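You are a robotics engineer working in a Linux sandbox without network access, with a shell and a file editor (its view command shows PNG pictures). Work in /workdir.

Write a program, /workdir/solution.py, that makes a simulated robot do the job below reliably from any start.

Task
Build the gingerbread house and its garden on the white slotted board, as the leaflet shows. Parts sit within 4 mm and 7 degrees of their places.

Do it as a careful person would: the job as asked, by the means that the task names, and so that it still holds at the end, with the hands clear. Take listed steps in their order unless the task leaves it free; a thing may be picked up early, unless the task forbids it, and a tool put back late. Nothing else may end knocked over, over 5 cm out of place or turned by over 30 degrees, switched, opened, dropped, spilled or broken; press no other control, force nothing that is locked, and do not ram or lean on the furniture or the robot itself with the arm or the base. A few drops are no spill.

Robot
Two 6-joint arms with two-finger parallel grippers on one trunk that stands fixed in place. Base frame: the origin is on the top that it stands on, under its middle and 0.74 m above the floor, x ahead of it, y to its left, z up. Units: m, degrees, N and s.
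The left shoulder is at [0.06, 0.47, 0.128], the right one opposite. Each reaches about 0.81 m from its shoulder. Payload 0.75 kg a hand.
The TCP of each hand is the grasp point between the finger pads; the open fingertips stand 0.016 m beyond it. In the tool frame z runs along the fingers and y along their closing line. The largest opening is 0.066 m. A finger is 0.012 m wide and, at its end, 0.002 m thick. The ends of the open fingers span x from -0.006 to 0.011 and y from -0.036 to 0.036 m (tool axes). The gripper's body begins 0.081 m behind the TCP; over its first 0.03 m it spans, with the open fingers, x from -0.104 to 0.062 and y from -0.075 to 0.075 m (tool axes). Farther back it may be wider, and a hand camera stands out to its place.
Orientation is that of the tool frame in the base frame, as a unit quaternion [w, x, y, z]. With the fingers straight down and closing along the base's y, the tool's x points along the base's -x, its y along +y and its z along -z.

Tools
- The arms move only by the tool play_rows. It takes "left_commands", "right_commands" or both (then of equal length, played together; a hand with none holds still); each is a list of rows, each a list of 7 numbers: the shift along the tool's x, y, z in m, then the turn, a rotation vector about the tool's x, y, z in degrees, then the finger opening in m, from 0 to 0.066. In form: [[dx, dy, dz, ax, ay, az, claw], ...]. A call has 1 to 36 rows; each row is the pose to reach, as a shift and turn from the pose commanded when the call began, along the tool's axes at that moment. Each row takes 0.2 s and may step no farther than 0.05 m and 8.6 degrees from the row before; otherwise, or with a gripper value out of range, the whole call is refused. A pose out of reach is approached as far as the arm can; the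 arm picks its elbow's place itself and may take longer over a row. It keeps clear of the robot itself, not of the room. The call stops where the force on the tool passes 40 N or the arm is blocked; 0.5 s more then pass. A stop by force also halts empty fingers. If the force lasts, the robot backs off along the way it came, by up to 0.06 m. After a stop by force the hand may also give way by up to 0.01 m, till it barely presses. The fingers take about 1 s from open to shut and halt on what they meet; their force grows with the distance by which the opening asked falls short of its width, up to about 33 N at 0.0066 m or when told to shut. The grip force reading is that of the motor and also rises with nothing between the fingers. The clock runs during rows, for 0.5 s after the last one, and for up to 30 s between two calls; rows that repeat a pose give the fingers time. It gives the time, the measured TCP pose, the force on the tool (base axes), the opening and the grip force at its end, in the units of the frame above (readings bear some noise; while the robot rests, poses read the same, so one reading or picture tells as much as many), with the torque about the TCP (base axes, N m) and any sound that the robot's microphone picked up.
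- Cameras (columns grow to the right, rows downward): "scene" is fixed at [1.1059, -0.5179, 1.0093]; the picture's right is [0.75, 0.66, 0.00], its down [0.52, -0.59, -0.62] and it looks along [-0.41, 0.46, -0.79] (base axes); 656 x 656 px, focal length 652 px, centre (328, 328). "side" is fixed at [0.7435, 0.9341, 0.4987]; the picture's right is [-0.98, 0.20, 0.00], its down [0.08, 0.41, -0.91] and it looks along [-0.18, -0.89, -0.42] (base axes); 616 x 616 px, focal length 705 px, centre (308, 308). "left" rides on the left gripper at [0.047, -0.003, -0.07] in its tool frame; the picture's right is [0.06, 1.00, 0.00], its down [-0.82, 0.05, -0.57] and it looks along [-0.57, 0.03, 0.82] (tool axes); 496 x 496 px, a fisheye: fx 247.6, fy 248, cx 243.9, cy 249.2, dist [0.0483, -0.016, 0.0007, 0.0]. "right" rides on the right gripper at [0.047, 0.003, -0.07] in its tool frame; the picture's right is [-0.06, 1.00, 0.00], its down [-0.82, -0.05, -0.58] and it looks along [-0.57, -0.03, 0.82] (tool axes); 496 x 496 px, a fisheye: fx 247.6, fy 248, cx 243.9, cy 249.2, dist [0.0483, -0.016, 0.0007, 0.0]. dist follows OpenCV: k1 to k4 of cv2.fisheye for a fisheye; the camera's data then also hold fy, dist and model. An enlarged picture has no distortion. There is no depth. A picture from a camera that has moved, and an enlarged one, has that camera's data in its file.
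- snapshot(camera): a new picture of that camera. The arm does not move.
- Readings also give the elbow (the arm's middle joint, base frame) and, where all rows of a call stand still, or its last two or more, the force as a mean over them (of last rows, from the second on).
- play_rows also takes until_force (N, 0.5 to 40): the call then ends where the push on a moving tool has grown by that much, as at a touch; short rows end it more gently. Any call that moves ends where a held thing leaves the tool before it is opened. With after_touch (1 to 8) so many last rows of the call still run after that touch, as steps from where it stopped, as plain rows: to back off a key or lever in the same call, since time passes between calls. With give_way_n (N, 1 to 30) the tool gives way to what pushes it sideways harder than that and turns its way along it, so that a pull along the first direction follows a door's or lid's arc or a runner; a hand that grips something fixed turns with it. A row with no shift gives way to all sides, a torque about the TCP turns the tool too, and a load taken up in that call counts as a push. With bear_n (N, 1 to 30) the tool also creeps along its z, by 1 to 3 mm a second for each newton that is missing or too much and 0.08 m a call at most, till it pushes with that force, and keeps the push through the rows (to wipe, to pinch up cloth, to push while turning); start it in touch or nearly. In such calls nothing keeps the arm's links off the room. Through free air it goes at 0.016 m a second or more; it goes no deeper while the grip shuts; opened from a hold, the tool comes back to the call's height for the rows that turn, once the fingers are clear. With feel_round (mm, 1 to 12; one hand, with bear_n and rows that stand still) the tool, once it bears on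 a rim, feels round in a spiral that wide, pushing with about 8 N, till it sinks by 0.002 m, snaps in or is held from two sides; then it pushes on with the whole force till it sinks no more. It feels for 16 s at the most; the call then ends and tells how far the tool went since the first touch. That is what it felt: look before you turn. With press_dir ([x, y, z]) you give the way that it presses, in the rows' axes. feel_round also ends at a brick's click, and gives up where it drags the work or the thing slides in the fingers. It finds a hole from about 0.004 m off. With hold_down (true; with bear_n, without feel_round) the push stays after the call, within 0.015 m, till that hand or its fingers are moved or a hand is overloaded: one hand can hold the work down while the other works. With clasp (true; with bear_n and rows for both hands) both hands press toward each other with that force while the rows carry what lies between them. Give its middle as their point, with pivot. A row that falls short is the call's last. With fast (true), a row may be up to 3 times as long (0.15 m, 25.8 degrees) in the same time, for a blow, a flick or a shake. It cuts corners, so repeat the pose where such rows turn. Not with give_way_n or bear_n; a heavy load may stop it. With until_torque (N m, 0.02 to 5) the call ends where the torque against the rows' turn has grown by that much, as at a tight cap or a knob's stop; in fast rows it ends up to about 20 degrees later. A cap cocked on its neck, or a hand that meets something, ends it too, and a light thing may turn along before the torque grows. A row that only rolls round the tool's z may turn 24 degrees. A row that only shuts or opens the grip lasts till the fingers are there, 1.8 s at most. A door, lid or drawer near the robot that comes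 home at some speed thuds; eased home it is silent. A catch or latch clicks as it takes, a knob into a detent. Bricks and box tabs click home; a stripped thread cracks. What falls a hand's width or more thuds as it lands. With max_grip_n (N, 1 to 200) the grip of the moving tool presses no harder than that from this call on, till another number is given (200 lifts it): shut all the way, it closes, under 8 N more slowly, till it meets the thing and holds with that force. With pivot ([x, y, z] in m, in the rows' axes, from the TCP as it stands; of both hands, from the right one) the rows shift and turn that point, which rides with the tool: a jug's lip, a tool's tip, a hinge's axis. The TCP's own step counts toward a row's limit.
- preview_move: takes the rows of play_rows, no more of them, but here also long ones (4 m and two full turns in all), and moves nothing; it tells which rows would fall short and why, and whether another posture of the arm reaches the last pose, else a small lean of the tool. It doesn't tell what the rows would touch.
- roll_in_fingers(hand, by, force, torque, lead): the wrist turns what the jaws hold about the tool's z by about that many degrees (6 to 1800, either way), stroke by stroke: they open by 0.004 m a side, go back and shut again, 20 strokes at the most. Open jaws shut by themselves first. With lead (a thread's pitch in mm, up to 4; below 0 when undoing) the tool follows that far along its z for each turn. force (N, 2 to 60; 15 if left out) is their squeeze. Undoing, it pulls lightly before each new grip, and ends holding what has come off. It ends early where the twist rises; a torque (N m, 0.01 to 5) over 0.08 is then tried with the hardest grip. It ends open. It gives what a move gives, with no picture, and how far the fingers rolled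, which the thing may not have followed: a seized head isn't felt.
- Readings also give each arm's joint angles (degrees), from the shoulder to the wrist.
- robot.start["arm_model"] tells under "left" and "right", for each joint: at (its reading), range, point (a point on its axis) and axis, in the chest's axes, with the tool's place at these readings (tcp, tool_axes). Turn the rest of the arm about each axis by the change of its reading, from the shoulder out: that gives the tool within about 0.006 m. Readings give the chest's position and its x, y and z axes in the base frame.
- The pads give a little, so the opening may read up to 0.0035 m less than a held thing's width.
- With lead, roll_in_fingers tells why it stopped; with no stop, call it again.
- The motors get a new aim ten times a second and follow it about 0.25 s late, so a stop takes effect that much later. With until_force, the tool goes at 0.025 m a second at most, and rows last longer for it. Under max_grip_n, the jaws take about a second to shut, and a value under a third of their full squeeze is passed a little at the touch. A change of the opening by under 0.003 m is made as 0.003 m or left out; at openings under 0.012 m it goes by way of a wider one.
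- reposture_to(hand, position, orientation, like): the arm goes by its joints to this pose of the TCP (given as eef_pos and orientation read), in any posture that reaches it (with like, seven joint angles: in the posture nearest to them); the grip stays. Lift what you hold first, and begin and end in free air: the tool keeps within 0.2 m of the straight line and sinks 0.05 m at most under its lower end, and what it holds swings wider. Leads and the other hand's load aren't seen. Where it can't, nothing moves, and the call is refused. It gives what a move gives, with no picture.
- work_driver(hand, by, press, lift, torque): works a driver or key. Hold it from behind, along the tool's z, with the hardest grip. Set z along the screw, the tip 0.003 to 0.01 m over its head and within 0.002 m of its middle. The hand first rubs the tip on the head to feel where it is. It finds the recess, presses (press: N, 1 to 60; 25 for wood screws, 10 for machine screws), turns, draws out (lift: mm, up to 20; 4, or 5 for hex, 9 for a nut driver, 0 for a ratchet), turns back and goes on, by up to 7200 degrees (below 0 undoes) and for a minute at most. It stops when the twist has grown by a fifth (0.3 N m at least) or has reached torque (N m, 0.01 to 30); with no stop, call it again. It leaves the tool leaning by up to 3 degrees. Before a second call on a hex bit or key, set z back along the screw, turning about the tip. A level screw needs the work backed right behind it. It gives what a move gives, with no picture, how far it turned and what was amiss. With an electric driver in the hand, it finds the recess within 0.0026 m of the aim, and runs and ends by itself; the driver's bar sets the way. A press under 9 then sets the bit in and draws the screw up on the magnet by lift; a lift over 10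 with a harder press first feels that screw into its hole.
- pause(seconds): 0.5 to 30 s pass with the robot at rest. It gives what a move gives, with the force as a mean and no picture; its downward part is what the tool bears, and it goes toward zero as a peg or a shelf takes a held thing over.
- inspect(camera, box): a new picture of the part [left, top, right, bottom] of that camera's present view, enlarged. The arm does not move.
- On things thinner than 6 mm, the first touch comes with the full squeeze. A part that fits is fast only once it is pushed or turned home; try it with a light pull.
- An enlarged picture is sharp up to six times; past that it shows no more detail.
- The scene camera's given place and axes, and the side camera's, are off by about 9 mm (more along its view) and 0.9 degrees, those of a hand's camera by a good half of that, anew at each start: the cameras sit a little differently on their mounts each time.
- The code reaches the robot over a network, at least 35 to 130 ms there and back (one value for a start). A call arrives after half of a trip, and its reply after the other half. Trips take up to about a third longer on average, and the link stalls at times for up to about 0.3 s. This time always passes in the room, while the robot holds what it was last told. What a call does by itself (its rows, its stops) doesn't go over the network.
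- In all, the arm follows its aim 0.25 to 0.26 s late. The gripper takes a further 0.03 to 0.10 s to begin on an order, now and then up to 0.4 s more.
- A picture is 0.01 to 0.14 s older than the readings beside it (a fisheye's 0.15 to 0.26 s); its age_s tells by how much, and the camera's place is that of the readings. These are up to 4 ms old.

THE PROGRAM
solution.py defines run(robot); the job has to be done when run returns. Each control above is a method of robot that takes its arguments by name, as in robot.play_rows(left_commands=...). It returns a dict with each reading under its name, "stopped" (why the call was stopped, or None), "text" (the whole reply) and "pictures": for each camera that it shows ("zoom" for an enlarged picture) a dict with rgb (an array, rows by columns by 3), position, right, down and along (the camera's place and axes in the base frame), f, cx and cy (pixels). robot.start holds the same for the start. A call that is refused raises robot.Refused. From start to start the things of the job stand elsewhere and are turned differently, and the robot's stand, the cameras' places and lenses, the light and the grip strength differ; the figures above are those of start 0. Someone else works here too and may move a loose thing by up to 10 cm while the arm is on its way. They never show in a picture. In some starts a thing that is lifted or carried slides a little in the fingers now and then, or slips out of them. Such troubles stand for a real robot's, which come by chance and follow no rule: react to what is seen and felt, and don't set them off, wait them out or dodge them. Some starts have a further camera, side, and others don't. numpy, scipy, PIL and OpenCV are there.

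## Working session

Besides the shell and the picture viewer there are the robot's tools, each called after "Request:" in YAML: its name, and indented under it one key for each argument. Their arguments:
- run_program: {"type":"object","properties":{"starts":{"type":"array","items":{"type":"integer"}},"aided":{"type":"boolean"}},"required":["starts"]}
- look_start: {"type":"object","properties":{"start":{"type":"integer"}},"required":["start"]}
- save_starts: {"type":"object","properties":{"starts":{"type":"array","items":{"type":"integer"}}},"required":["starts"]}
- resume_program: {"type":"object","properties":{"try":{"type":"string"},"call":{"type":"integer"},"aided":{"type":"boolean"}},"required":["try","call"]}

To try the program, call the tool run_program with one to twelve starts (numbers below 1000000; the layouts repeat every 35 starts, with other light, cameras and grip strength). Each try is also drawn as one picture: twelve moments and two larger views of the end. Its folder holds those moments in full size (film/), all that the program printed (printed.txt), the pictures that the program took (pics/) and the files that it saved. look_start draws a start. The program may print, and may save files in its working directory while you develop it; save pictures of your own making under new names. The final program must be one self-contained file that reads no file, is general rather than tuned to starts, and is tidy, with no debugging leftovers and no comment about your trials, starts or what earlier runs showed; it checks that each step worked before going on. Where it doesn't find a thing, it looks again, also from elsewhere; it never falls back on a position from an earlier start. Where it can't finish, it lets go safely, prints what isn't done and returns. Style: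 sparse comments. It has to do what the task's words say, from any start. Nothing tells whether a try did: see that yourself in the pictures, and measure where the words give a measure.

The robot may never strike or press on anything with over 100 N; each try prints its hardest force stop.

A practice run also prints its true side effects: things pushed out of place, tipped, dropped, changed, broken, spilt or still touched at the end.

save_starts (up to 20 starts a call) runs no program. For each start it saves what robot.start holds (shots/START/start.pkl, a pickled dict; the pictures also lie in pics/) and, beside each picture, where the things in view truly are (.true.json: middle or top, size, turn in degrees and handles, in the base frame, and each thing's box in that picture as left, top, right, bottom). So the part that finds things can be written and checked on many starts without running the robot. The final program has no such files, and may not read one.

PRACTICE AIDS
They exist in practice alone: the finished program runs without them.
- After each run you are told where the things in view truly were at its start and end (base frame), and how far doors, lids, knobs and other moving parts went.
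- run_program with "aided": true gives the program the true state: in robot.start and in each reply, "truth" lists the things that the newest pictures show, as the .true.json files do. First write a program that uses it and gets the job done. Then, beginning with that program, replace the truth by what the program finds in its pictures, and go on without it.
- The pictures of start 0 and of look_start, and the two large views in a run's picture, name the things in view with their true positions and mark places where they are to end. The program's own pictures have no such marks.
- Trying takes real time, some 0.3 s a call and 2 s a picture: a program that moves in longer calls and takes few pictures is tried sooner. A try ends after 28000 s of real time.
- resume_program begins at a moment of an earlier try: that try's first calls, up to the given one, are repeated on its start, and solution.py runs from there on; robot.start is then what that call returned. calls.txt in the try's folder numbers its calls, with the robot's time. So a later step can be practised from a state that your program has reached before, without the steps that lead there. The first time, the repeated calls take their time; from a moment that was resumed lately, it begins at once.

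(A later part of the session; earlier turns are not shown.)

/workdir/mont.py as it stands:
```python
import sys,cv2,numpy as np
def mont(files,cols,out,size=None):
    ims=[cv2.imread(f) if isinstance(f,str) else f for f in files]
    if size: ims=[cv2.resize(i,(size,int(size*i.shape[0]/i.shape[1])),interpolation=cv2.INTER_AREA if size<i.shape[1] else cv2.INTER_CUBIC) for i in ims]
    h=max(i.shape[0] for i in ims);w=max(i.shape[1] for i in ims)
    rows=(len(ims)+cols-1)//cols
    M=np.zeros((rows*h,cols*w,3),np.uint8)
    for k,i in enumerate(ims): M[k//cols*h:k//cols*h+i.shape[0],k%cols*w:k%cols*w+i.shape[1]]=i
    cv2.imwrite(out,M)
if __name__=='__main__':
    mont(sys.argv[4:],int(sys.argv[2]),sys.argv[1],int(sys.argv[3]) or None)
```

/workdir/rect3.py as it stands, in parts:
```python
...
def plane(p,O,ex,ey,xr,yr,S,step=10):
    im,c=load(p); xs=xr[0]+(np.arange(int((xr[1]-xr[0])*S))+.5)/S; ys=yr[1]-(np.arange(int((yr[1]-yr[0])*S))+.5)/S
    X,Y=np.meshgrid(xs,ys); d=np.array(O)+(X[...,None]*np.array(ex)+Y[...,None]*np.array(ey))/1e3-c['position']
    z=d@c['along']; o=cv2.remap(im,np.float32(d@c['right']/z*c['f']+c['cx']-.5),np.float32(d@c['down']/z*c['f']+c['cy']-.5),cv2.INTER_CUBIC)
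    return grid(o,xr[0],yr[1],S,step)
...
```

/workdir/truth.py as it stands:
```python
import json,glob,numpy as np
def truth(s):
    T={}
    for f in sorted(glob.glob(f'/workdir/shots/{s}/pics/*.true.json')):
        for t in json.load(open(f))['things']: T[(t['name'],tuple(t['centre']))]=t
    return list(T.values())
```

View /workdir/v/a.png

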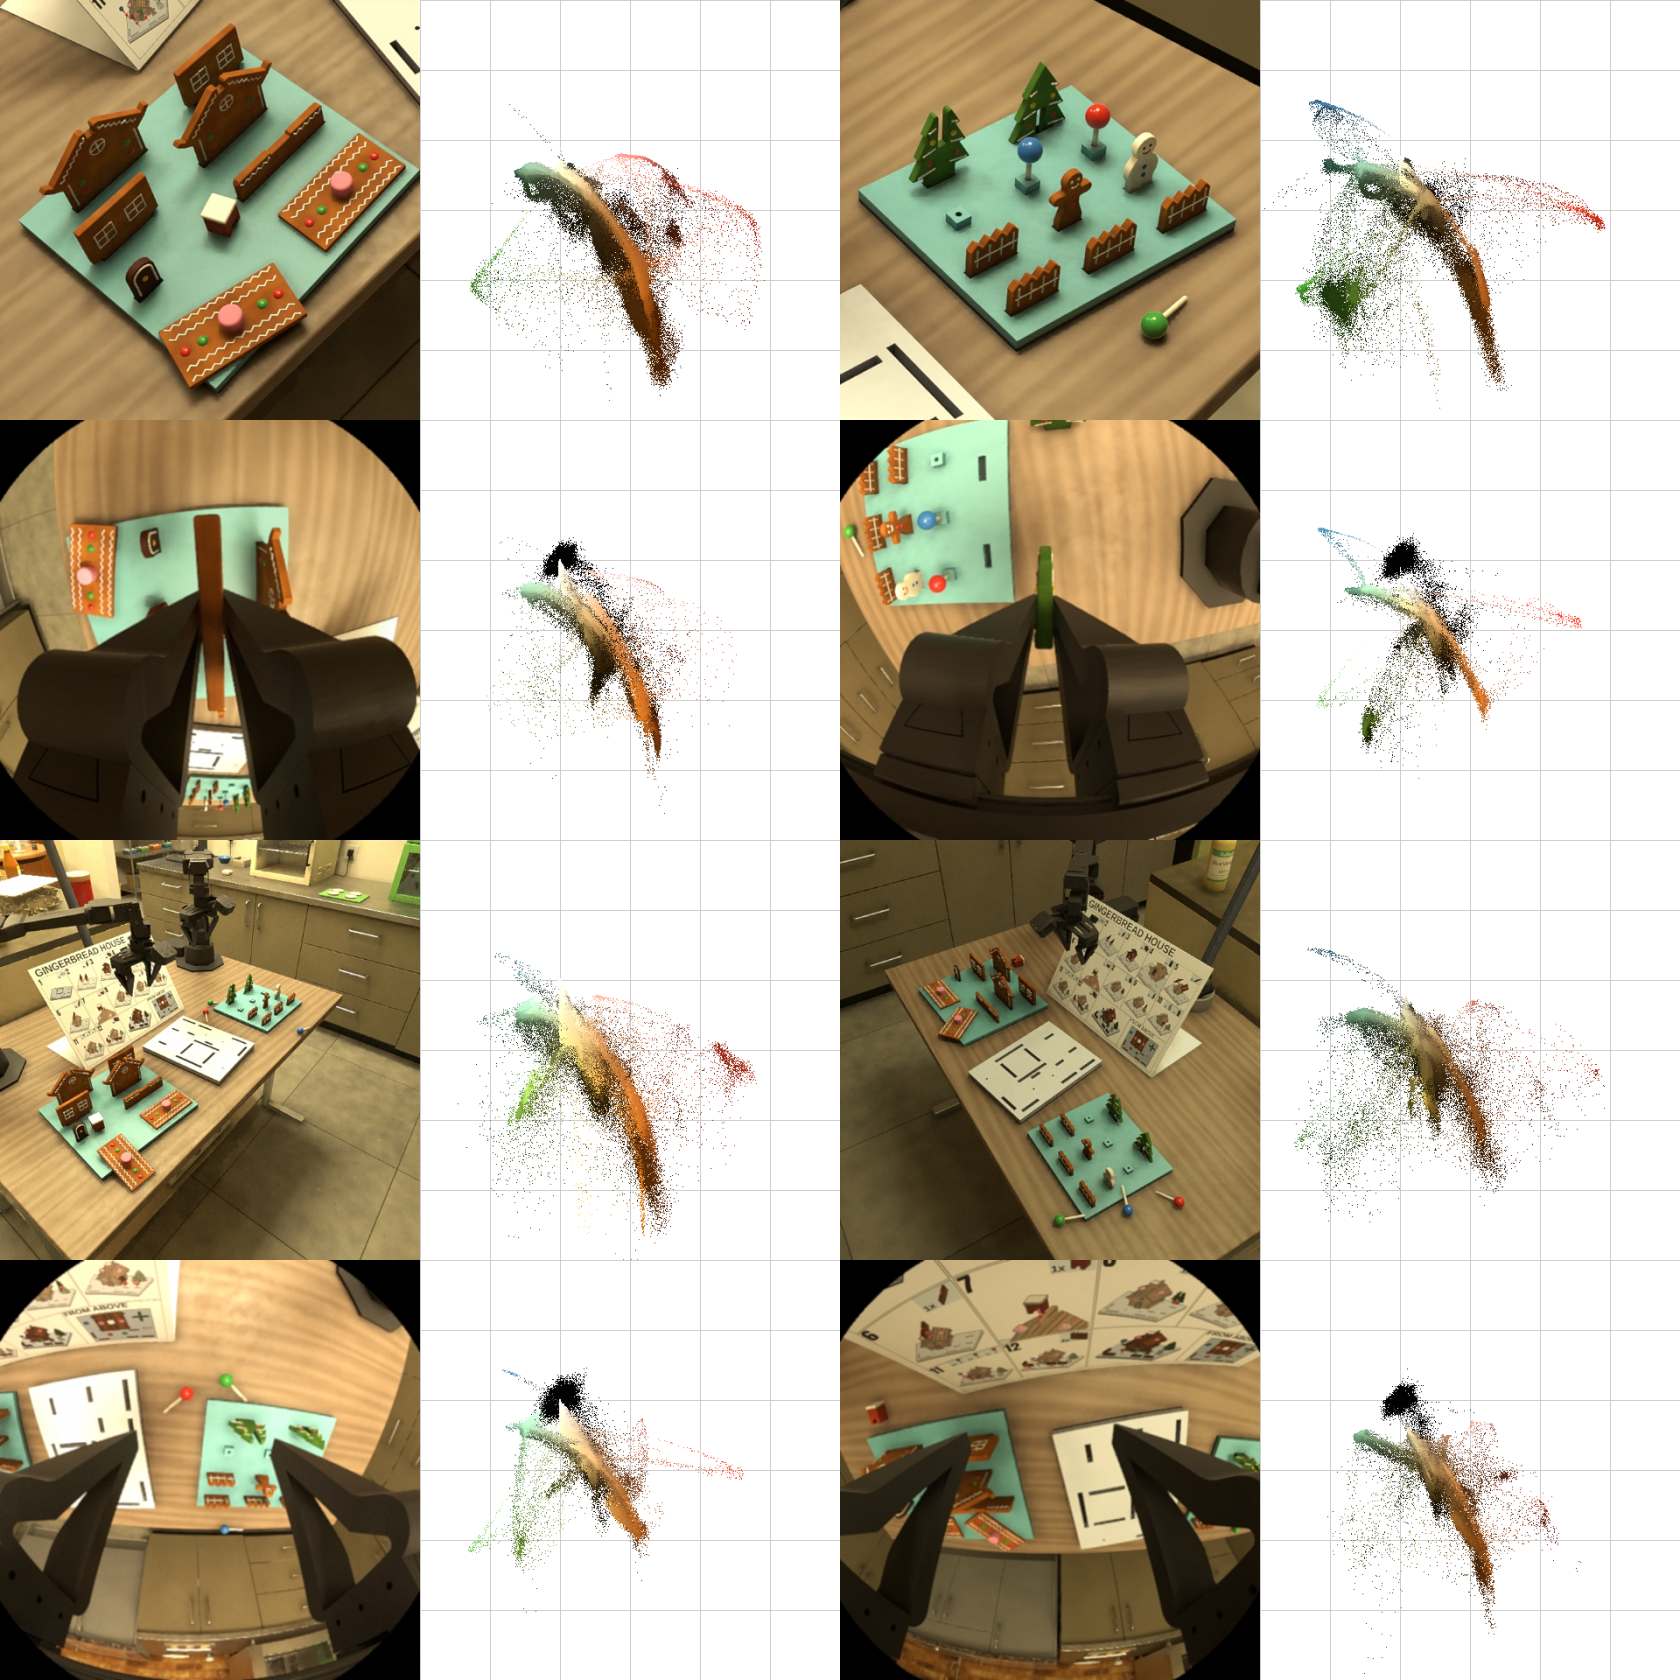

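```bash
cd /workdir && cat > src/a_geom.py <<'E'
"""Builds the gingerbread house and its garden. Lengths are in mm, angles in radians."""
import itertools

import cv2
import numpy as np
from scipy.spatial import ConvexHull
from scipy.spatial.transform import Rotation

cv2.setNumThreads(1)
norm = np.linalg.norm
rad = np.radians
DEG = np.pi / 180
UP = np.array([0., 0, 1])


# ---------------------------------------------------------------- poses

def turn(axis, angle):
    i, j = ((1, 2), (2, 0), (0, 1))[axis]
    T = np.eye(4)
    T[i, i] = T[j, j] = np.cos(angle)
    T[j, i] = np.sin(angle)
    T[i, j] = -T[j, i]
    return T


def shift(x=0., y=0., z=0.):
    T = np.eye(4)
    T[:3, 3] = x, y, z
    return T


def at(x, y, z=0., yaw=0.):
    return shift(x, y, z) @ turn(2, rad(yaw))


def inv(T):
    I = np.zeros_like(T)
    I[..., :3, :3] = np.swapaxes(T[..., :3, :3], -1, -2)
    I[..., :3, 3:] = -I[..., :3, :3] @ T[..., :3, 3:]
    I[..., 3, 3] = 1
    return I


def apply(T, points):
    return np.asarray(points) @ np.swapaxes(T[..., :3, :3], -1, -2) + (T[:3, 3] if T.ndim == 2 else T[..., None, :3, 3])


def from_twist(v):
    T = shift(*v[:3])
    T[:3, :3] = Rotation.from_rotvec(v[3:]).as_matrix()
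    return T


def to_twist(T):
    return np.r_[T[:3, 3], Rotation.from_matrix(T[:3, :3]).as_rotvec()]


def about(point, T):
    return shift(*point) @ T @ shift(*-np.asarray(point, float))


def blend(A, B, k):
    return A @ from_twist(k * to_twist(inv(A) @ B))


def apart(A, B):
    v = to_twist(inv(A) @ B)
    return norm(v[:3]), norm(v[3:])


def unit(v):
    return v / np.maximum(norm(v, axis=-1, keepdims=True), 1e-12)


def wrap(a):
    return (a + np.pi) % (2 * np.pi) - np.pi


def yaw_of(T):
    return np.arctan2(T[1, 0], T[0, 0])


# ---------------------------------------------------------------- shapes

COLOURS = ['teal', 'white', 'ginger', 'green', 'red', 'pink', 'blue', 'dark', 'wood']
TEAL, WHITE, GINGER, GREEN, RED, PINK, BLUE, DARK, WOOD = range(9)


class Shape:
    """A union of convex pieces, each given as (corner points, colour), with samples along its edges."""

    def __init__(self, pieces, rims=(), ball=None, step=1.5):
        self.ball, self.step = ball, step
        planes, edges, colours = [], [], []
        for points, colour in pieces:
            faces, lines = self.facets(np.array(points, float))
            planes.append(faces)
            colours.append(colour)
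            edges += [(*line, colour, False) for line in lines if colour is not None]
        for outline, z, colour in rims:
            for a, b in zip(outline, np.roll(outline, -1, 0)):
                edges.append((np.r_[a, z], np.r_[b, z], UP, unit(np.r_[a[1] - b[1], b[0] - a[0], 0]), colour, True))
        self.planes = np.vstack(planes).astype(np.float32)
        self.first = np.cumsum([0] + [len(p) for p in planes[:-1]])
        self.colours = np.array([ball[2] if c is None else c for c in colours])
        self.corners = np.vstack([p for p, _ in pieces]).astype(float)
        self.low, self.high = self.corners.min(0), self.corners.max(0)
        self.centre = (self.low + self.high) / 2
        self.radius = norm(self.corners - self.centre, axis=1).max()
        rows = []
        for a, b, n1, n2, colour, rim in edges:
            n = max(1, round(norm(b - a) / step))
            line = np.r_[unit(b - a), n1, n2, colour, rim, norm(b - a) / n]
            rows.append(np.c_[a + np.outer((np.arange(n) + .5) / n, b - a), np.tile(line, (n, 1))])
        rows = np.vstack(rows)
        p, n1, n2 = rows[:, :3], rows[:, 6:9], rows[:, 9:12]
        buried = np.min([self.distance(p + .3 * unit(d)) for d in (n1 + n2, n1 - n2, n2 - n1)], 0) < 0
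        self.edges = rows[~buried | (rows[:, 13] > 0)]
        cloud = np.vstack([self.corners, self.edges[:, :3]])
        self.cloud = cloud[np.unique(np.floor(cloud / 4.01 + .3), axis=0, return_index=True)[1]]

    @staticmethod
    def facets(points):
        hull = ConvexHull(points)
        eq = hull.equations
        lines = []
        for i, neighbours in enumerate(hull.neighbors):
            for k, j in enumerate(neighbours):
                if i < j and eq[i, :3] @ eq[j, :3] < .9995:
                    a, b = points[np.delete(hull.simplices[i], k)]
                    lines.append((a, b, eq[i, :3], eq[j, :3]))
        return eq[np.unique(eq.round(3) + 0., axis=0, return_index=True)[1]], lines

    def heights(self, points):
        return points.astype(np.float32) @ self.planes[:, :3].T + self.planes[:, 3]

    def distance(self, points):
        return np.maximum.reduceat(self.heights(points), self.first, axis=-1).min(-1)

    def entry(self, points, eye, margin=0.):
        """For each piece, how far along the way from each point to the eye it is left (-1 if missed)."""
        b = self.heights(points) - margin
        slope = self.heights(eye) - margin - b
        t = -b / np.where(np.abs(slope) < 1e-6, 1e-6, slope)
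        enter = np.maximum.reduceat(np.where(slope <= -1e-6, t, 0), self.first, axis=1)
        leave = np.minimum.reduceat(np.where(slope > -1e-6, t, 1), self.first, axis=1)
        return np.where(np.maximum(enter, 0) < np.minimum(leave, 1), leave, -1)


def box(x, y, z):
    return list(itertools.product(*[(-v, v) if np.isscalar(v) else v for v in (x, y, z)]))


def arc(radius, z, first=-90, last=90):
    return [(radius * np.cos(a), z + radius * np.sin(a)) for a in rad(np.arange(first, last + 1, 15))]


def rod(radius, z0, z1):
    return [(x, y, z) for x, y in arc(radius, 0, 0, 345) for z in (z0, z1)]


def plate(colour, whole, paired=()):
    """An 8 mm biscuit from half outlines (x, z) that span its middle or stand on both sides of it."""
    pieces = [[(s * x, y, z) for x, z in half for s in (-1, 1) for y in (-4, 4)] for half in whole]
    pieces += [[(s * x, y, z) for x, z in half for y in (-4, 4)] for half in paired for s in (-1, 1)]
    return Shape([(p, colour) for p in pieces])


def lollipop(colour):
    ring = [(np.cos(a), np.sin(a)) for a in rad(np.arange(0, 360, 45))]
    ball = [(BALL * np.cos(e) * x, BALL * np.cos(e) * y, STICK + BALL * np.sin(e))
            for e in rad([-68, -23, 23, 68]) for x, y in ring]
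    return Shape([(rod(2.5, 0, STICK), WHITE), (ball, None)], ball=(np.array([0, 0, STICK]), BALL, colour))


def slotted(size, colour, seats, extra=(), base=0):
    rims = []
    for kind, T in seats:
        half = TAB.get(kind, 0) + .3
        if kind in TAB:
            rims.append((apply(T, [(-half, -4.35, 0), (half, -4.35, 0), (half, 4.35, 0), (-half, 4.35, 0)])[:, :2],
                         size[2], colour))
        elif not extra:
            rims.append((T[:2, 3] + np.array(arc(2.8, 0, 0, 345))[::2], size[2], colour))
    return Shape([(box(size[0] / 2, size[1] / 2, (base, size[2])), colour), *extra], rims, step=2.)


BALL, STICK = 10., 50.
LOLLIPOPS = {'blue lollipop': BLUE, 'red lollipop': RED, 'green lollipop': GREEN}
TAB = {'wall': 30, 'gable': 45, 'door': 14, 'ridge': 59, 'notched tree': 15, 'pointed tree': 15,
       'snowman': 13, 'man': 13, 'fence': 25}
BOARD_TOP, RACK_TOP, FLOOR = 20., 14., 6.
HOUSE = at(-21, 35, FLOOR, 90)
ROOF = turn(0, rad(40)) @ shift(0, 31.5, 0)

# The leaflet's steps in order: each part and its place on the board.
STEPS = [
    ('wall', at(-60, 35, FLOOR, 90)), ('wall', at(18, 35, FLOOR, 90)),
    ('gable', at(-21, 80, FLOOR)), ('gable', at(-21, -10, FLOOR)),
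    ('door', at(-21, -22.7, FLOOR)),
    ('roof', HOUSE @ shift(0, -55, 66.5) @ ROOF), ('roof', HOUSE @ at(0, 55, 66.5, 180) @ ROOF),
    ('ridge', HOUSE @ shift(z=88)), ('chimney', HOUSE @ shift(z=117)),
    ('notched tree', at(94, 55, FLOOR)), ('pointed tree', at(94, 55, BOARD_TOP, 90)),
    ('snowman', at(105, -22, FLOOR)), ('man', at(51, -32, FLOOR)),
    ('blue lollipop', at(-115.6, 50, FLOOR)), ('red lollipop', at(-52, -52, FLOOR)),
    ('green lollipop', at(9.3, -52, FLOOR)),
    ('fence', at(-123, -45, FLOOR, 90)), ('fence', at(-90, -84, FLOOR)),
    ('fence', at(34.4, -84, FLOOR)), ('fence', at(97, -84, FLOOR))]
BOARD_SEATS = [(k, T) for k, T in STEPS if T[2, 3] == FLOOR]
RACK_SEATS = {
    'house rack': [(k, at(x, y, 5.5, 90)) for k, x, y in (
        ('wall', -40, -88), ('wall', -100, 88), ('gable', -40, 55), ('gable', -100, -55),
        ('door', 18, -112), ('ridge', 18, 65))],
    'garden rack': [(k, at(x, y, 5.5, 90)) for k, x, y in (
        ('notched tree', -82, -55), ('pointed tree', -82, 55), ('fence', 26, -82), ('man', 26, 0),
        ('snowman', 26, 80), ('fence', 80, -82), ('fence', 80, 0), ('fence', 80, 82),
        ('green lollipop', -28, -75), ('blue lollipop', -28, 0), ('red lollipop', -28, 75))]}

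SHAPES = {
    'board': slotted((270, 200, BOARD_TOP), WHITE, BOARD_SEATS, base=5),
    'house rack': slotted((270, 280, RACK_TOP), TEAL, RACK_SEATS['house rack'], base=2),
    'garden rack': slotted((220, 240, RACK_TOP), TEAL, RACK_SEATS['garden rack'],
                           [(box((-36, -20), (y - 8, y + 8), (10, 22)), TEAL) for y in (-75, 0, 75)], base=2),
    'wall': plate(GINGER, [[(30, 0), (30, 20)], [(40, 14.3), (40, 72)]]),
    'gable': plate(GINGER, [[(45, 0), (45, 60)], [(45, 50.3), (57.3, 59.7), (55, 66.5), (22.2, 94)]],
                   [[(4.5, 90), (4.5, 100), (7.5, 103), (11.5, 103), (27, 90)],
                    [(57.3, 59.7), (64.5, 68.8), (60.7, 72), (51.5, 63.1)]]),
    'door': plate(DARK, [[(14, 0)] + arc(14, 44, 0)]),
    'ridge': plate(GINGER, [[(59, 6.3), (59, 38)], [(38, 0), (40, 2), (40, 10)]],
                   [[(52, 0), (50, 2), (50, 10), (59, 10), (59, 0)],
                    [(12.5, 30), (12.5, 40), (14.5, 42), (59, 42), (59, 30)]]),
    'notched tree': plate(GREEN, [[(15, 0), (15, 30)], [(30.5, 22), (17.3, 48.3)]],
                          [[(4.5, 44), (25.5, 44), (14, 65.7), (4.5, 65.7)],
                           [(4.5, 60), (18.5, 65.7), (8.5, 83.5), (6.5, 83.5), (4.5, 81.5)]]),
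    'pointed tree': plate(GREEN, [[(23.1, 35.3), (14.3, 52.5)], [(18.5, 52.5), (0, 82)]],
                          [[(6.5, 0), (4.5, 2), (4.5, 12), (15, 12), (15, 0)],
                           [(4.5, 8.5), (31, 8.5), (17.1, 35.3), (4.5, 35.3)],
                           [(4.5, 30.7), (25.5, 30.7), (20.7, 40), (4.5, 40)]]),
    'snowman': plate(WHITE, [[(13, 0), (13, 20)], arc(17, 29), arc(11, 53)]),
    'man': plate(GINGER, [[(13, 0), (13, 17), (8, 31)], [(8, 25), (8, 50)], [(21, 38.5), (21, 48.5)], arc(9.2, 57)]),
    'fence': plate(GINGER, [[(25, 0), (25, 36.5)]],
                   [[(x - 6.25, 36.5), (x, 43), (x + 6.25, 36.5), (x, 30)] for x in (6.25, 18.75)]),
    'roof': Shape([(box(59, 31.5, (0, 8)), GINGER), (rod(10.5, 4, 24), PINK)]),
    'chimney': Shape([(box(11, 11, (9, 27)), RED), (box(11, (4.5, 11), (0, 12)), RED),
                      (box(11, (-11, -4.5), (0, 12)), RED), (box(12, 12, (27, 33)), WHITE)]),
    **{kind: lollipop(colour) for kind, colour in LOLLIPOPS.items()}}


class Body:
    """A thing, a tool or a camera, posed in the frame of its parent."""

    def __init__(self, kind, T, parent=None, shape=None):
        self.kind, self.parent, self.shape = kind, parent, shape or SHAPES.get(kind)
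        self.pivot = np.zeros(3) if self.shape is None else self.shape.centre
        self.T = T

    @property
    def T(self):
        return self.rel if self.parent is None else self.parent.T @ self.rel

    @T.setter
    def T(self, T):
        self.rel = T if self.parent is None else inv(self.parent.T) @ T

    @property
    def centre(self):
        return apply(self.T, self.shape.centre)

    def attach(self, parent):
        T, self.parent = self.T, parent
        self.T = T

    def line(self):
        return [self] + ([] if self.parent is None else self.parent.line())

    def distance(self, points):
        return self.shape.distance(apply(inv(self.T), points))
E
cat > src/b_vision.py <<'E'


# ---------------------------------------------------------------- vision

# Colour clusters: class, then mean and spread of log(R/G), log(B/G) and log brightness.
CLUSTERS = [
    (TEAL, -.22, -.22, 5.0, .08, .09, .6), (WHITE, .05, -.2, 5.3, .05, .11, .3), (WHITE, .1, -.35, 4.8, .05, .1, .3),
    (GINGER, .65, -1.15, 3.9, .11, .22, .5), (GINGER, .52, -.85, 4.8, .08, .15, .35),
    (GREEN, -.38, -1.05, 3.9, .2, .28, .7), (RED, 1.1, -.55, 4.0, .28, .2, .6), (PINK, .45, -.15, 5.0, .15, .1, .4),
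    (BLUE, -.5, .25, 4.7, .18, .13, .6), (DARK, .2, -.3, 3.1, .22, .25, .45), (WOOD, .28, -.5, 4.8, .06, .11, .5),
    (WOOD, .18, -.6, 4.1, .08, .15, .4)]


def lookup(image, u):
    flat = u.reshape(-1, 2).astype(np.float32)
    rows = -(-len(flat) // 1024)
    grid = np.resize(flat, (rows, 1024, 2))
    values = cv2.remap(image, grid, None, cv2.INTER_LINEAR, borderMode=cv2.BORDER_REPLICATE)
    return values.reshape(rows * 1024, -1)[:len(flat)].reshape(u.shape[:-1] + image.shape[2:])


def camera_pose(picture):
    T = shift(*np.array(picture['position']) * 1000)
    T[:3, :3] = Rotation.from_matrix(np.c_[picture['right'], picture['down'], picture['along']]).as_matrix()
    return T


class View:
    """A picture with its lens, and the body that stands for its camera."""

    def __init__(self, picture, camera):
        self.camera = camera
        self.rgb = np.asarray(picture['rgb'], np.float32)
        self.size = np.array(self.rgb.shape[1::-1])
        self.f = np.array([picture['f'], picture.get('fy', picture['f'])])
        self.c = np.array([picture['cx'], picture['cy']]) - .5
        self.dist = picture['dist'] if picture.get('model') == 'fisheye' else None
        self.tone = np.sqrt(cv2.GaussianBlur(self.rgb, (0, 0), .5) + 4) * 16
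        self.maps = {}

    def project(self, points):
        p = apply(inv(self.camera.T), points)
        if self.dist is None:
            return p[..., :2] / np.maximum(p[..., 2:], 1e-3) * self.f + self.c
        r = norm(p[..., :2], axis=-1, keepdims=True) + 1e-9
        a = np.arctan2(r, p[..., 2:])
        a = np.minimum(a, 1.6)
        return p[..., :2] / r * a * np.polyval([*self.dist[::-1], 1], a * a) * self.f + self.c

    def rays(self, u):
        m = (np.asarray(u, float) - self.c) / self.f
        if self.dist is not None:
            a = r = norm(m, axis=-1, keepdims=True) + 1e-9
            for _ in range(5):
                a = r / np.polyval([*self.dist[::-1], 1], a * a)
            m = m / r * np.tan(np.minimum(a, 1.5))
        return unit(np.concatenate([m, np.ones_like(m[..., :1])], -1)) @ self.camera.T[:3, :3].T

    def on_plane(self, u, z):
        eye, d = self.camera.T[:3, 3], self.rays(u)
        return eye + d * (z - eye[2]) / np.minimum(d[..., 2:], -1e-3)

    def inside(self, u, border=4):
        ok = np.all((u > border) & (u < self.size - 1 - border), -1)
        return ok if self.dist is None else ok & (norm((u - self.c) / self.f, axis=-1) < 1.07)

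    def colour(self, colour, blur=0):
        """How much each pixel looks like this colour class."""
        if not self.maps:
            log = np.log(cv2.GaussianBlur(self.rgb, (0, 0), .6) + 6)
            r, g, b = cv2.split(log)
            features = r - g, b - g, (r + g + b) / 3
            like = np.zeros((len(COLOURS),) + r.shape, np.float32)
            for c, *numbers in CLUSTERS:
                d = 1 + sum(np.square((x - m) / s) for x, m, s in zip(features, numbers, numbers[3:])) / 5
                like[c] += 1 / (np.square(np.square(d)) * np.float32(np.prod(numbers[3:]) ** .5))
            like /= like.sum(0) + 1e-3
            self.maps = {(c, 0): m for c, m in enumerate(like)}
        if (colour, blur) not in self.maps:
            self.maps[colour, blur] = cv2.GaussianBlur(self.maps[colour, 0], (0, 0), blur)
        return self.maps[colour, blur]

    def hidden(self, points, blockers, owner=None):
        eye = self.camera.T[:3, 3]
        ray = points - eye
        length = norm(ray, axis=1)
        out = np.zeros(len(points), bool)
        for body in blockers:
            margin = 0 if body is owner else getattr(body, 'margin', .5)
            c = body.centre - eye
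            along = np.clip(ray @ c / length, 0, length)
            near = np.flatnonzero(~out & (norm(ray * (along / length)[:, None] - c, axis=1) < body.shape.radius + margin))
            if len(near):
                I = inv(body.T)
                out[near] = body.shape.entry(apply(I, points[near]), apply(I, eye), margin).max(1) >= 0
        return out

    def edges(self, body, blockers, spacing):
        """Visible edge samples in the body's frame: point, direction, outward, colour, is outline."""
        shape, T = body.shape, body.T
        eye = apply(inv(T), self.camera.T[:3, 3])
        e = shape.edges
        sight = unit(eye - e[:, :3])
        f1, f2 = np.sum(sight * e[:, 6:9], 1), np.sum(sight * e[:, 9:12], 1)
        rim = e[:, 13] > 0
        outline = np.where(rim, f1 > .15, (f1 > 0) != (f2 > 0))
        crease = (np.minimum(f1, f2) > .12) & (np.sum(e[:, 6:9] * e[:, 9:12], 1) < .8) & ~rim
        outward = np.where(rim[:, None], e[:, 9:12], unit(e[:, 6:9] + e[:, 9:12]))
        rows = np.c_[e[:, :6], outward, e[:, 12], outline, e[:, 14], unit(e[:, 6:9] + e[:, 9:12] * ~rim[:, None])]
        rows = rows[outline | crease]
        if shape.ball:
            centre, radius, colour = shape.ball
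            axis, d = unit(eye - centre), norm(eye - centre)
            a = unit(np.cross(axis, [.3, .5, .8]))
            ring = np.array([np.cos(t) * a + np.sin(t) * np.cross(axis, a) for t in np.arange(48) * np.pi / 24])
            out = ring * np.sqrt(max(1 - (radius / d) ** 2, 0)) + axis * radius / d
            rows = np.vstack([rows, np.c_[centre + radius * out, np.cross(axis, ring), out,
                                          np.tile([colour, 1, radius * np.pi / 24], (48, 1)), out]])
        p = apply(T, rows[:, :3])
        u = self.project(p)
        pixels = norm(self.project(p + rows[:, 3:6] @ T[:3, :3].T * .1) - u, axis=1) * 10 * rows[:, 11]
        keep = self.inside(u) & ((np.arange(len(u)) * .618034) % 1 < pixels / spacing)
        rows = rows[keep]
        return rows[~self.hidden(apply(T, rows[:, :3] + .25 * rows[:, 12:15]), blockers, body), :11]


class Fit:
    """Moves the free bodies so that the edges of the shown ones match the pictures.

    free maps each body to the spread (mm, degrees) or the covariance of its pose about its pivot.
    """

    def __init__(self, views, shown, free, blockers, spacing=4.):
        self.views, self.shown, self.blockers, self.spacing = views, shown, blockers, spacing
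        self.free = list(free)
        self.start = [body.rel for body in free]
        self.root = np.zeros((6 * len(free),) * 2)
        for i, s in enumerate(free.values()):
            s = np.asarray(s, float)
            root = np.diag(s * [1, 1, 1, DEG, DEG, DEG]) if s.ndim == 1 else np.linalg.cholesky(s + 1e-12 * np.eye(6))
            self.root[6 * i:6 * i + 6, 6 * i:6 * i + 6] = root
        self.root = self.root[:, np.abs(self.root).sum(0) > 0]
        self.x = np.zeros(self.root.shape[1])
        self.cov = np.eye(len(self.x))
        self.matched, self.seen = {}, {}
        self.sample()

    def sample(self):
        self.sets = [(view, body, rows) for view in self.views for body in self.shown
                     for rows in [view.edges(body, self.blockers, self.spacing)] if len(rows)]

    def set(self, x):
        self.x = x
        for body, rel, v in zip(self.free, self.start, (self.root @ x).reshape(-1, 6)):
            body.rel = rel @ about(body.pivot, from_twist(v))

    def linear(self):
        """Pixels, outward normals, pixel Jacobians and pixels per mm of all samples."""
        out = []
        for view, body, rows in self.sets:
            T = body.T
            p = apply(T, rows[:, :3])
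            u = view.project(p[:, None] + np.r_[np.zeros((1, 3)), np.eye(3) * .05])
            u, dp = u[:, 0], (u[:, 1:] - u[:, :1]).transpose(0, 2, 1) * 20
            t = unit(np.einsum('nij,nj->ni', dp, rows[:, 3:6] @ T[:3, :3].T))
            n = t[:, ::-1] * [1, -1]
            n *= np.where(np.einsum('ni,nij,nj->n', n, dp, rows[:, 6:9] @ T[:3, :3].T) < 0, -1, 1)[:, None]
            J = np.zeros((len(p), 2, len(self.root)))
            for i, node in enumerate(self.free):
                sign = (node in body.line()) - (node in view.camera.line())
                if sign:
                    N = node.T
                    d = dp @ N[:3, :3] * sign
                    J[..., 6 * i:6 * i + 3] = d
                    J[..., 6 * i + 3:6 * i + 6] = np.cross((apply(inv(N), p) - node.pivot)[:, None], d)
            out.append((u, n, J @ self.root, norm(dp, axis=(1, 2)) / 1.41))
        return [np.concatenate(part) for part in zip(*out)]

    def groups(self):
        """Indices of the outline samples of each view and colour."""
        found, first = {}, 0
        for view, _, rows in self.sets:
            for colour in np.unique(rows[:, 9]).astype(int):
                index = first + np.flatnonzero((rows[:, 9] == colour) & (rows[:, 10] > 0))
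                found[view, colour] = np.r_[found.get((view, colour), index[:0]), index]
            first += len(rows)
        return {key: index for key, index in found.items() if len(index)}

    def search(self, tries=240):
        """Coarse stage: a shrinking random search for the pose whose outlines enclose the right colours."""
        rng = np.random.default_rng(len(self.x))
        mean, cov = self.x, self.cov
        for stage in range(14):
            if stage % 4 == 0:
                self.set(mean)
                if stage:
                    self.sample()
                if not self.sets:
                    return self
                u, n, J, _ = self.linear()
                base, groups = mean, self.groups()
                stride = 1 + sum(map(len, groups.values())) // 260
                groups = {key: index[::stride] for key, index in groups.items()}
                Jn = np.einsum('ni,nid->nd', n, J)
            spread = np.sqrt(np.mean(np.sum(Jn @ cov * Jn, 1)))
            if spread < .7 or not groups:
                break
            blur = int(2 ** np.clip(np.round(np.log2(spread * .3)), 0, 3))
            x = mean + rng.standard_normal((tries, len(mean))) @ np.linalg.cholesky(cov + 1e-9 * np.eye(len(mean))).T
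            x[0] = mean
            score = -.4 * np.sum(x * x, 1)
            for (view, colour), index in groups.items():
                w = u[index] + np.einsum('nid,kd->kni', J[index], x - base, optimize=True)
                image, d = view.colour(colour, blur), n[index] * blur * 1.6
                score += (lookup(image, w - d) - lookup(image, w + d)).sum(1) * stride
            best = x[np.argsort(-score)[:tries // 10]]
            weights = np.linspace(1, .1, len(best))
            step = best - mean
            mean = np.average(best, 0, weights)
            cov = .25 * cov + .6 * np.cov(best.T, aweights=weights).reshape(cov.shape) + .1 * step.T @ step / len(best)
        self.set(mean)
        self.cov = np.linalg.inv(np.linalg.inv(9 * cov + 1e-9 * np.eye(len(mean))) + np.eye(len(mean)))
        self.sample()
        return self

    def refine(self, rounds=5):
        """Fine stage: pairs each sample with a nearby colour step and solves for the poses."""
        reach = np.arange(-7, 8.)
        for k in range(rounds):
            if not self.sets:
                return self
            if k == 2:
                self.sample()
                if not self.sets:
                    return self
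            u, n, J, scale = self.linear()
            J = np.einsum('ni,nid->nd', n, J)
            w = u[:, None] + reach[:, None] * n[:, None]
            side = (n[:, ::-1] * [1, -1])[:, None]
            profile, first = np.zeros(w.shape[:2] + (3,), np.float32), 0
            for view, _, rows in self.sets:
                i = slice(first, first + len(rows))
                profile[i] = sum(lookup(view.tone, w[i] + s * side[i]) for s in (-1, 0, 1)) / 3
                first += len(rows)
            slope = norm(profile[:, 2:] - profile[:, :-2], axis=2)
            a, b, c = slope[:, :-2], slope[:, 1:-1], slope[:, 2:]
            offset = reach[2:-2] + np.clip(.5 * (a - c) / np.minimum(a - 2 * b + c, -1e-6), -.5, .5)
            strength = np.where((b > a) & (b >= c) & (b > 7), b / (b + 25), 0)
            outline = np.zeros(len(u), bool)
            for (view, colour), index in self.groups().items():
                like = lookup(view.colour(colour), w[index])
                strength[index] *= np.clip(.45 + like[:, :-4] - .7 * like[:, 4:], .12, 1.2)
                outline[index] = True
            noise = np.hypot(.45, .15 * scale) * np.where(outline, 1, 1.6)
            spread = np.hypot(noise * 1.6, np.sqrt(np.sum(J @ self.cov * J, 1)) + 2 * .4 ** k)
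            merit = strength / (1 + (offset / spread[:, None]) ** 2) ** 1.5
            pick = merit.argmax(1)
            r, sure = offset[np.arange(len(u)), pick], strength[np.arange(len(u)), pick]
            x = self.x
            for j in range(4):
                miss = (r - J @ (x - self.x)) / np.hypot(noise * 1.5, spread * .5 ** j)
                weight = np.minimum(sure * 2, 1) / (1 + miss ** 2) ** 2 / noise ** 2 * self.spacing / 12
                information = J.T * weight @ J
                x = np.linalg.solve(information + np.eye(len(x)), J.T * weight @ (r + J @ self.x))
            hit = (sure > .1) & (np.abs(r - J @ (x - self.x)) < 2 * noise)
            self.cov = np.linalg.inv(information + np.eye(len(x)))
            self.set(x)
        self.matched, self.seen, first = {}, {}, 0
        for _, body, rows in self.sets:
            i = slice(first, first + len(rows))
            self.seen[body] = self.seen.get(body, 0) + outline[i].sum()
            self.matched[body] = self.matched.get(body, 0) + (hit & outline)[i].sum()
            first += len(rows)
        self.residual = u, n, r, hit
        return self

    def share(self, *bodies):
        """The part of these bodies' visible outlines that was found in the pictures."""
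        return sum(self.matched.get(b, 0) for b in bodies) / (sum(self.seen.get(b, 0) for b in bodies) + 3)

    def covariance(self, body):
        root = self.root[6 * self.free.index(body):][:6]
        return root @ self.cov @ root.T

    def undo(self):
        self.set(0 * self.x)
E
cat > dev.py <<'E'
import os
os.environ['OMP_NUM_THREADS']=os.environ['OPENBLAS_NUM_THREADS']='1'
import glob,json,pickle,time,sys
exec(compile(''.join(open(f).read() for f in sorted(glob.glob('/workdir/src/[a-y]_*.py'))),'/workdir/all.py','exec'))
open('/workdir/all.py','w').write(''.join(open(f).read() for f in sorted(glob.glob('/workdir/src/[a-y]_*.py'))))
from mont import mont
from truth import truth
np.set_printoptions(precision=2,suppress=True,linewidth=200)
def load(f):
    p=json.load(open(f[:-4]+'.json')); p['rgb']=cv2.imread(f)[...,::-1].copy(); return p
def start(s): return pickle.load(open(f'/workdir/shots/{s}/start.pkl','rb'))
def draw(view,bodies,blockers=None,k=2,crop=None,col=(255,0,255),im=None,sp=3):
    if im is None: im=cv2.resize(view.rgb[...,::-1].astype(np.uint8),None,fx=k,fy=k,interpolation=cv2.INTER_CUBIC)
    for b in bodies:
        r=view.edges(b,bodies if blockers is None else blockers,sp/k*2)
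        for u,o in zip(view.project(apply(b.T,r[:,:3])),r[:,10]):
            cv2.circle(im,tuple(np.round(((u+.5)*k-.5)*16).astype(int)),14,col if o else (255,255,0),-1,cv2.LINE_AA,4)
    if crop is not None: im=im[crop[1]*k:crop[3]*k,crop[0]*k:crop[2]*k]
    return im
def tw(T): v=to_twist(T); return np.r_[v[:3],np.degrees(v[3:])]
def true_world(s):
    T=truth(s); b=[t for t in T if 'board' in t['name']][0]
    board=Body('board',at(b['centre'][0]*1e3,b['centre'][1]*1e3,0,b['yaw'])); B=[board]
    for rack,(k1,k2) in (('house rack',('door','ridge')),('garden rack',('notched tree','pointed tree'))):
        P=[np.array([t for t in T if k in t['name']][0]['centre'][:2])*1e3 for k in (k1,k2)]
        Q=[dict(RACK_SEATS[rack])[k][:2,3] for k in (k1,k2)]
        yaw=np.arctan2(*(P[1]-P[0])[::-1])-np.arctan2(*(Q[1]-Q[0])[::-1]); R=turn(2,yaw)
        c=(P[0]+P[1])/2-R[:2,:2]@(Q[0]+Q[1])/2
        r=Body(rack,shift(*c)@R); B.append(r)
        B+=[Body(k,r.T@S,r) for k,S in RACK_SEATS[rack] if k in TAB]
    return B
E
cat > t1.py <<'E'
from dev import *
B=true_world(0); ims=[]
cam=None
for f in ['geo3/000_scene.png','geo3/004_zoom.png','geo3/005_zoom.png','runs/003_start0/pics/007_zoom.png']:
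    p=load(f); cam=cam or Body('cam',camera_pose(p)); v=View(p,cam); t=time.time()
    if 'scene' in f: F=Fit([v],B,{cam:[6,6,9,.7,.7,.7]},B).search().refine()
    else: F=Fit([v],B,{cam:[1,1,1,.1,.1,.1],**{b:[1,1,0,0,0,.5] for b in B if b.parent is None}},B).search().refine()
    print(time.time()-t,tw(inv(camera_pose(p))@cam.T),[round(F.share(b),2) for b in B])
    ims.append(draw(v,B))
mont(ims,2,'v/a.png',1000)
E
python3 t1.py
```

```text
0.3302297592163086 [ 1.87 -0.41 -9.76 -0.08  0.28 -0.67] [np.float64(0.81), np.float64(0.88), np.float64(0.62), np.float64(0.71), np.float64(0.76), np.float64(0.7), np.float64(0.71), np.float64(0.75), np.float64(0.91), np.float64(0.63), np.float64(0.53), np.float64(0.6), np.float64(0.5), np.float64(0.76), np.float64(0.47), np.float64(0.44), np.float64(0.5)]
0.2982945442199707 [ 2.46  0.34 -9.27 -0.04  0.24 -0.61] [np.float64(0.97), np.float64(0.65), np.float64(0.71), np.float64(0.71), np.float64(0.59), np.float64(0.47), np.float64(0.63), np.float64(0.71), 0.0, 0.0, 0.0, 0.0, 0.0, 0.0, 0.0, 0.0, 0.0]
0.29109644889831543 [ 2.38 -0.98 -8.86 -0.1   0.23 -0.61] [np.float64(0.99), 0.0, 0.0, 0.0, 0.0, 0.0, 0.0, 0.0, np.float64(0.44), np.float64(0.54), np.float64(0.47), np.float64(0.73), np.float64(0.32), np.float64(0.65), np.float64(0.71), np.float64(0.71), np.float64(0.32)]
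0.2801036834716797 [ 3.87  0.76 -9.21 -0.01  0.15 -0.43] [np.float64(0.84), np.float64(0.96), 0.0, 0.0, 0.0, 0.0, 0.0, np.float64(0.4), np.float64(0.63), 0.0, 0.0, np.float64(0.67), 0.0, 0.0, np.float64(0.69), np.float64(0.79), 0.0]
```

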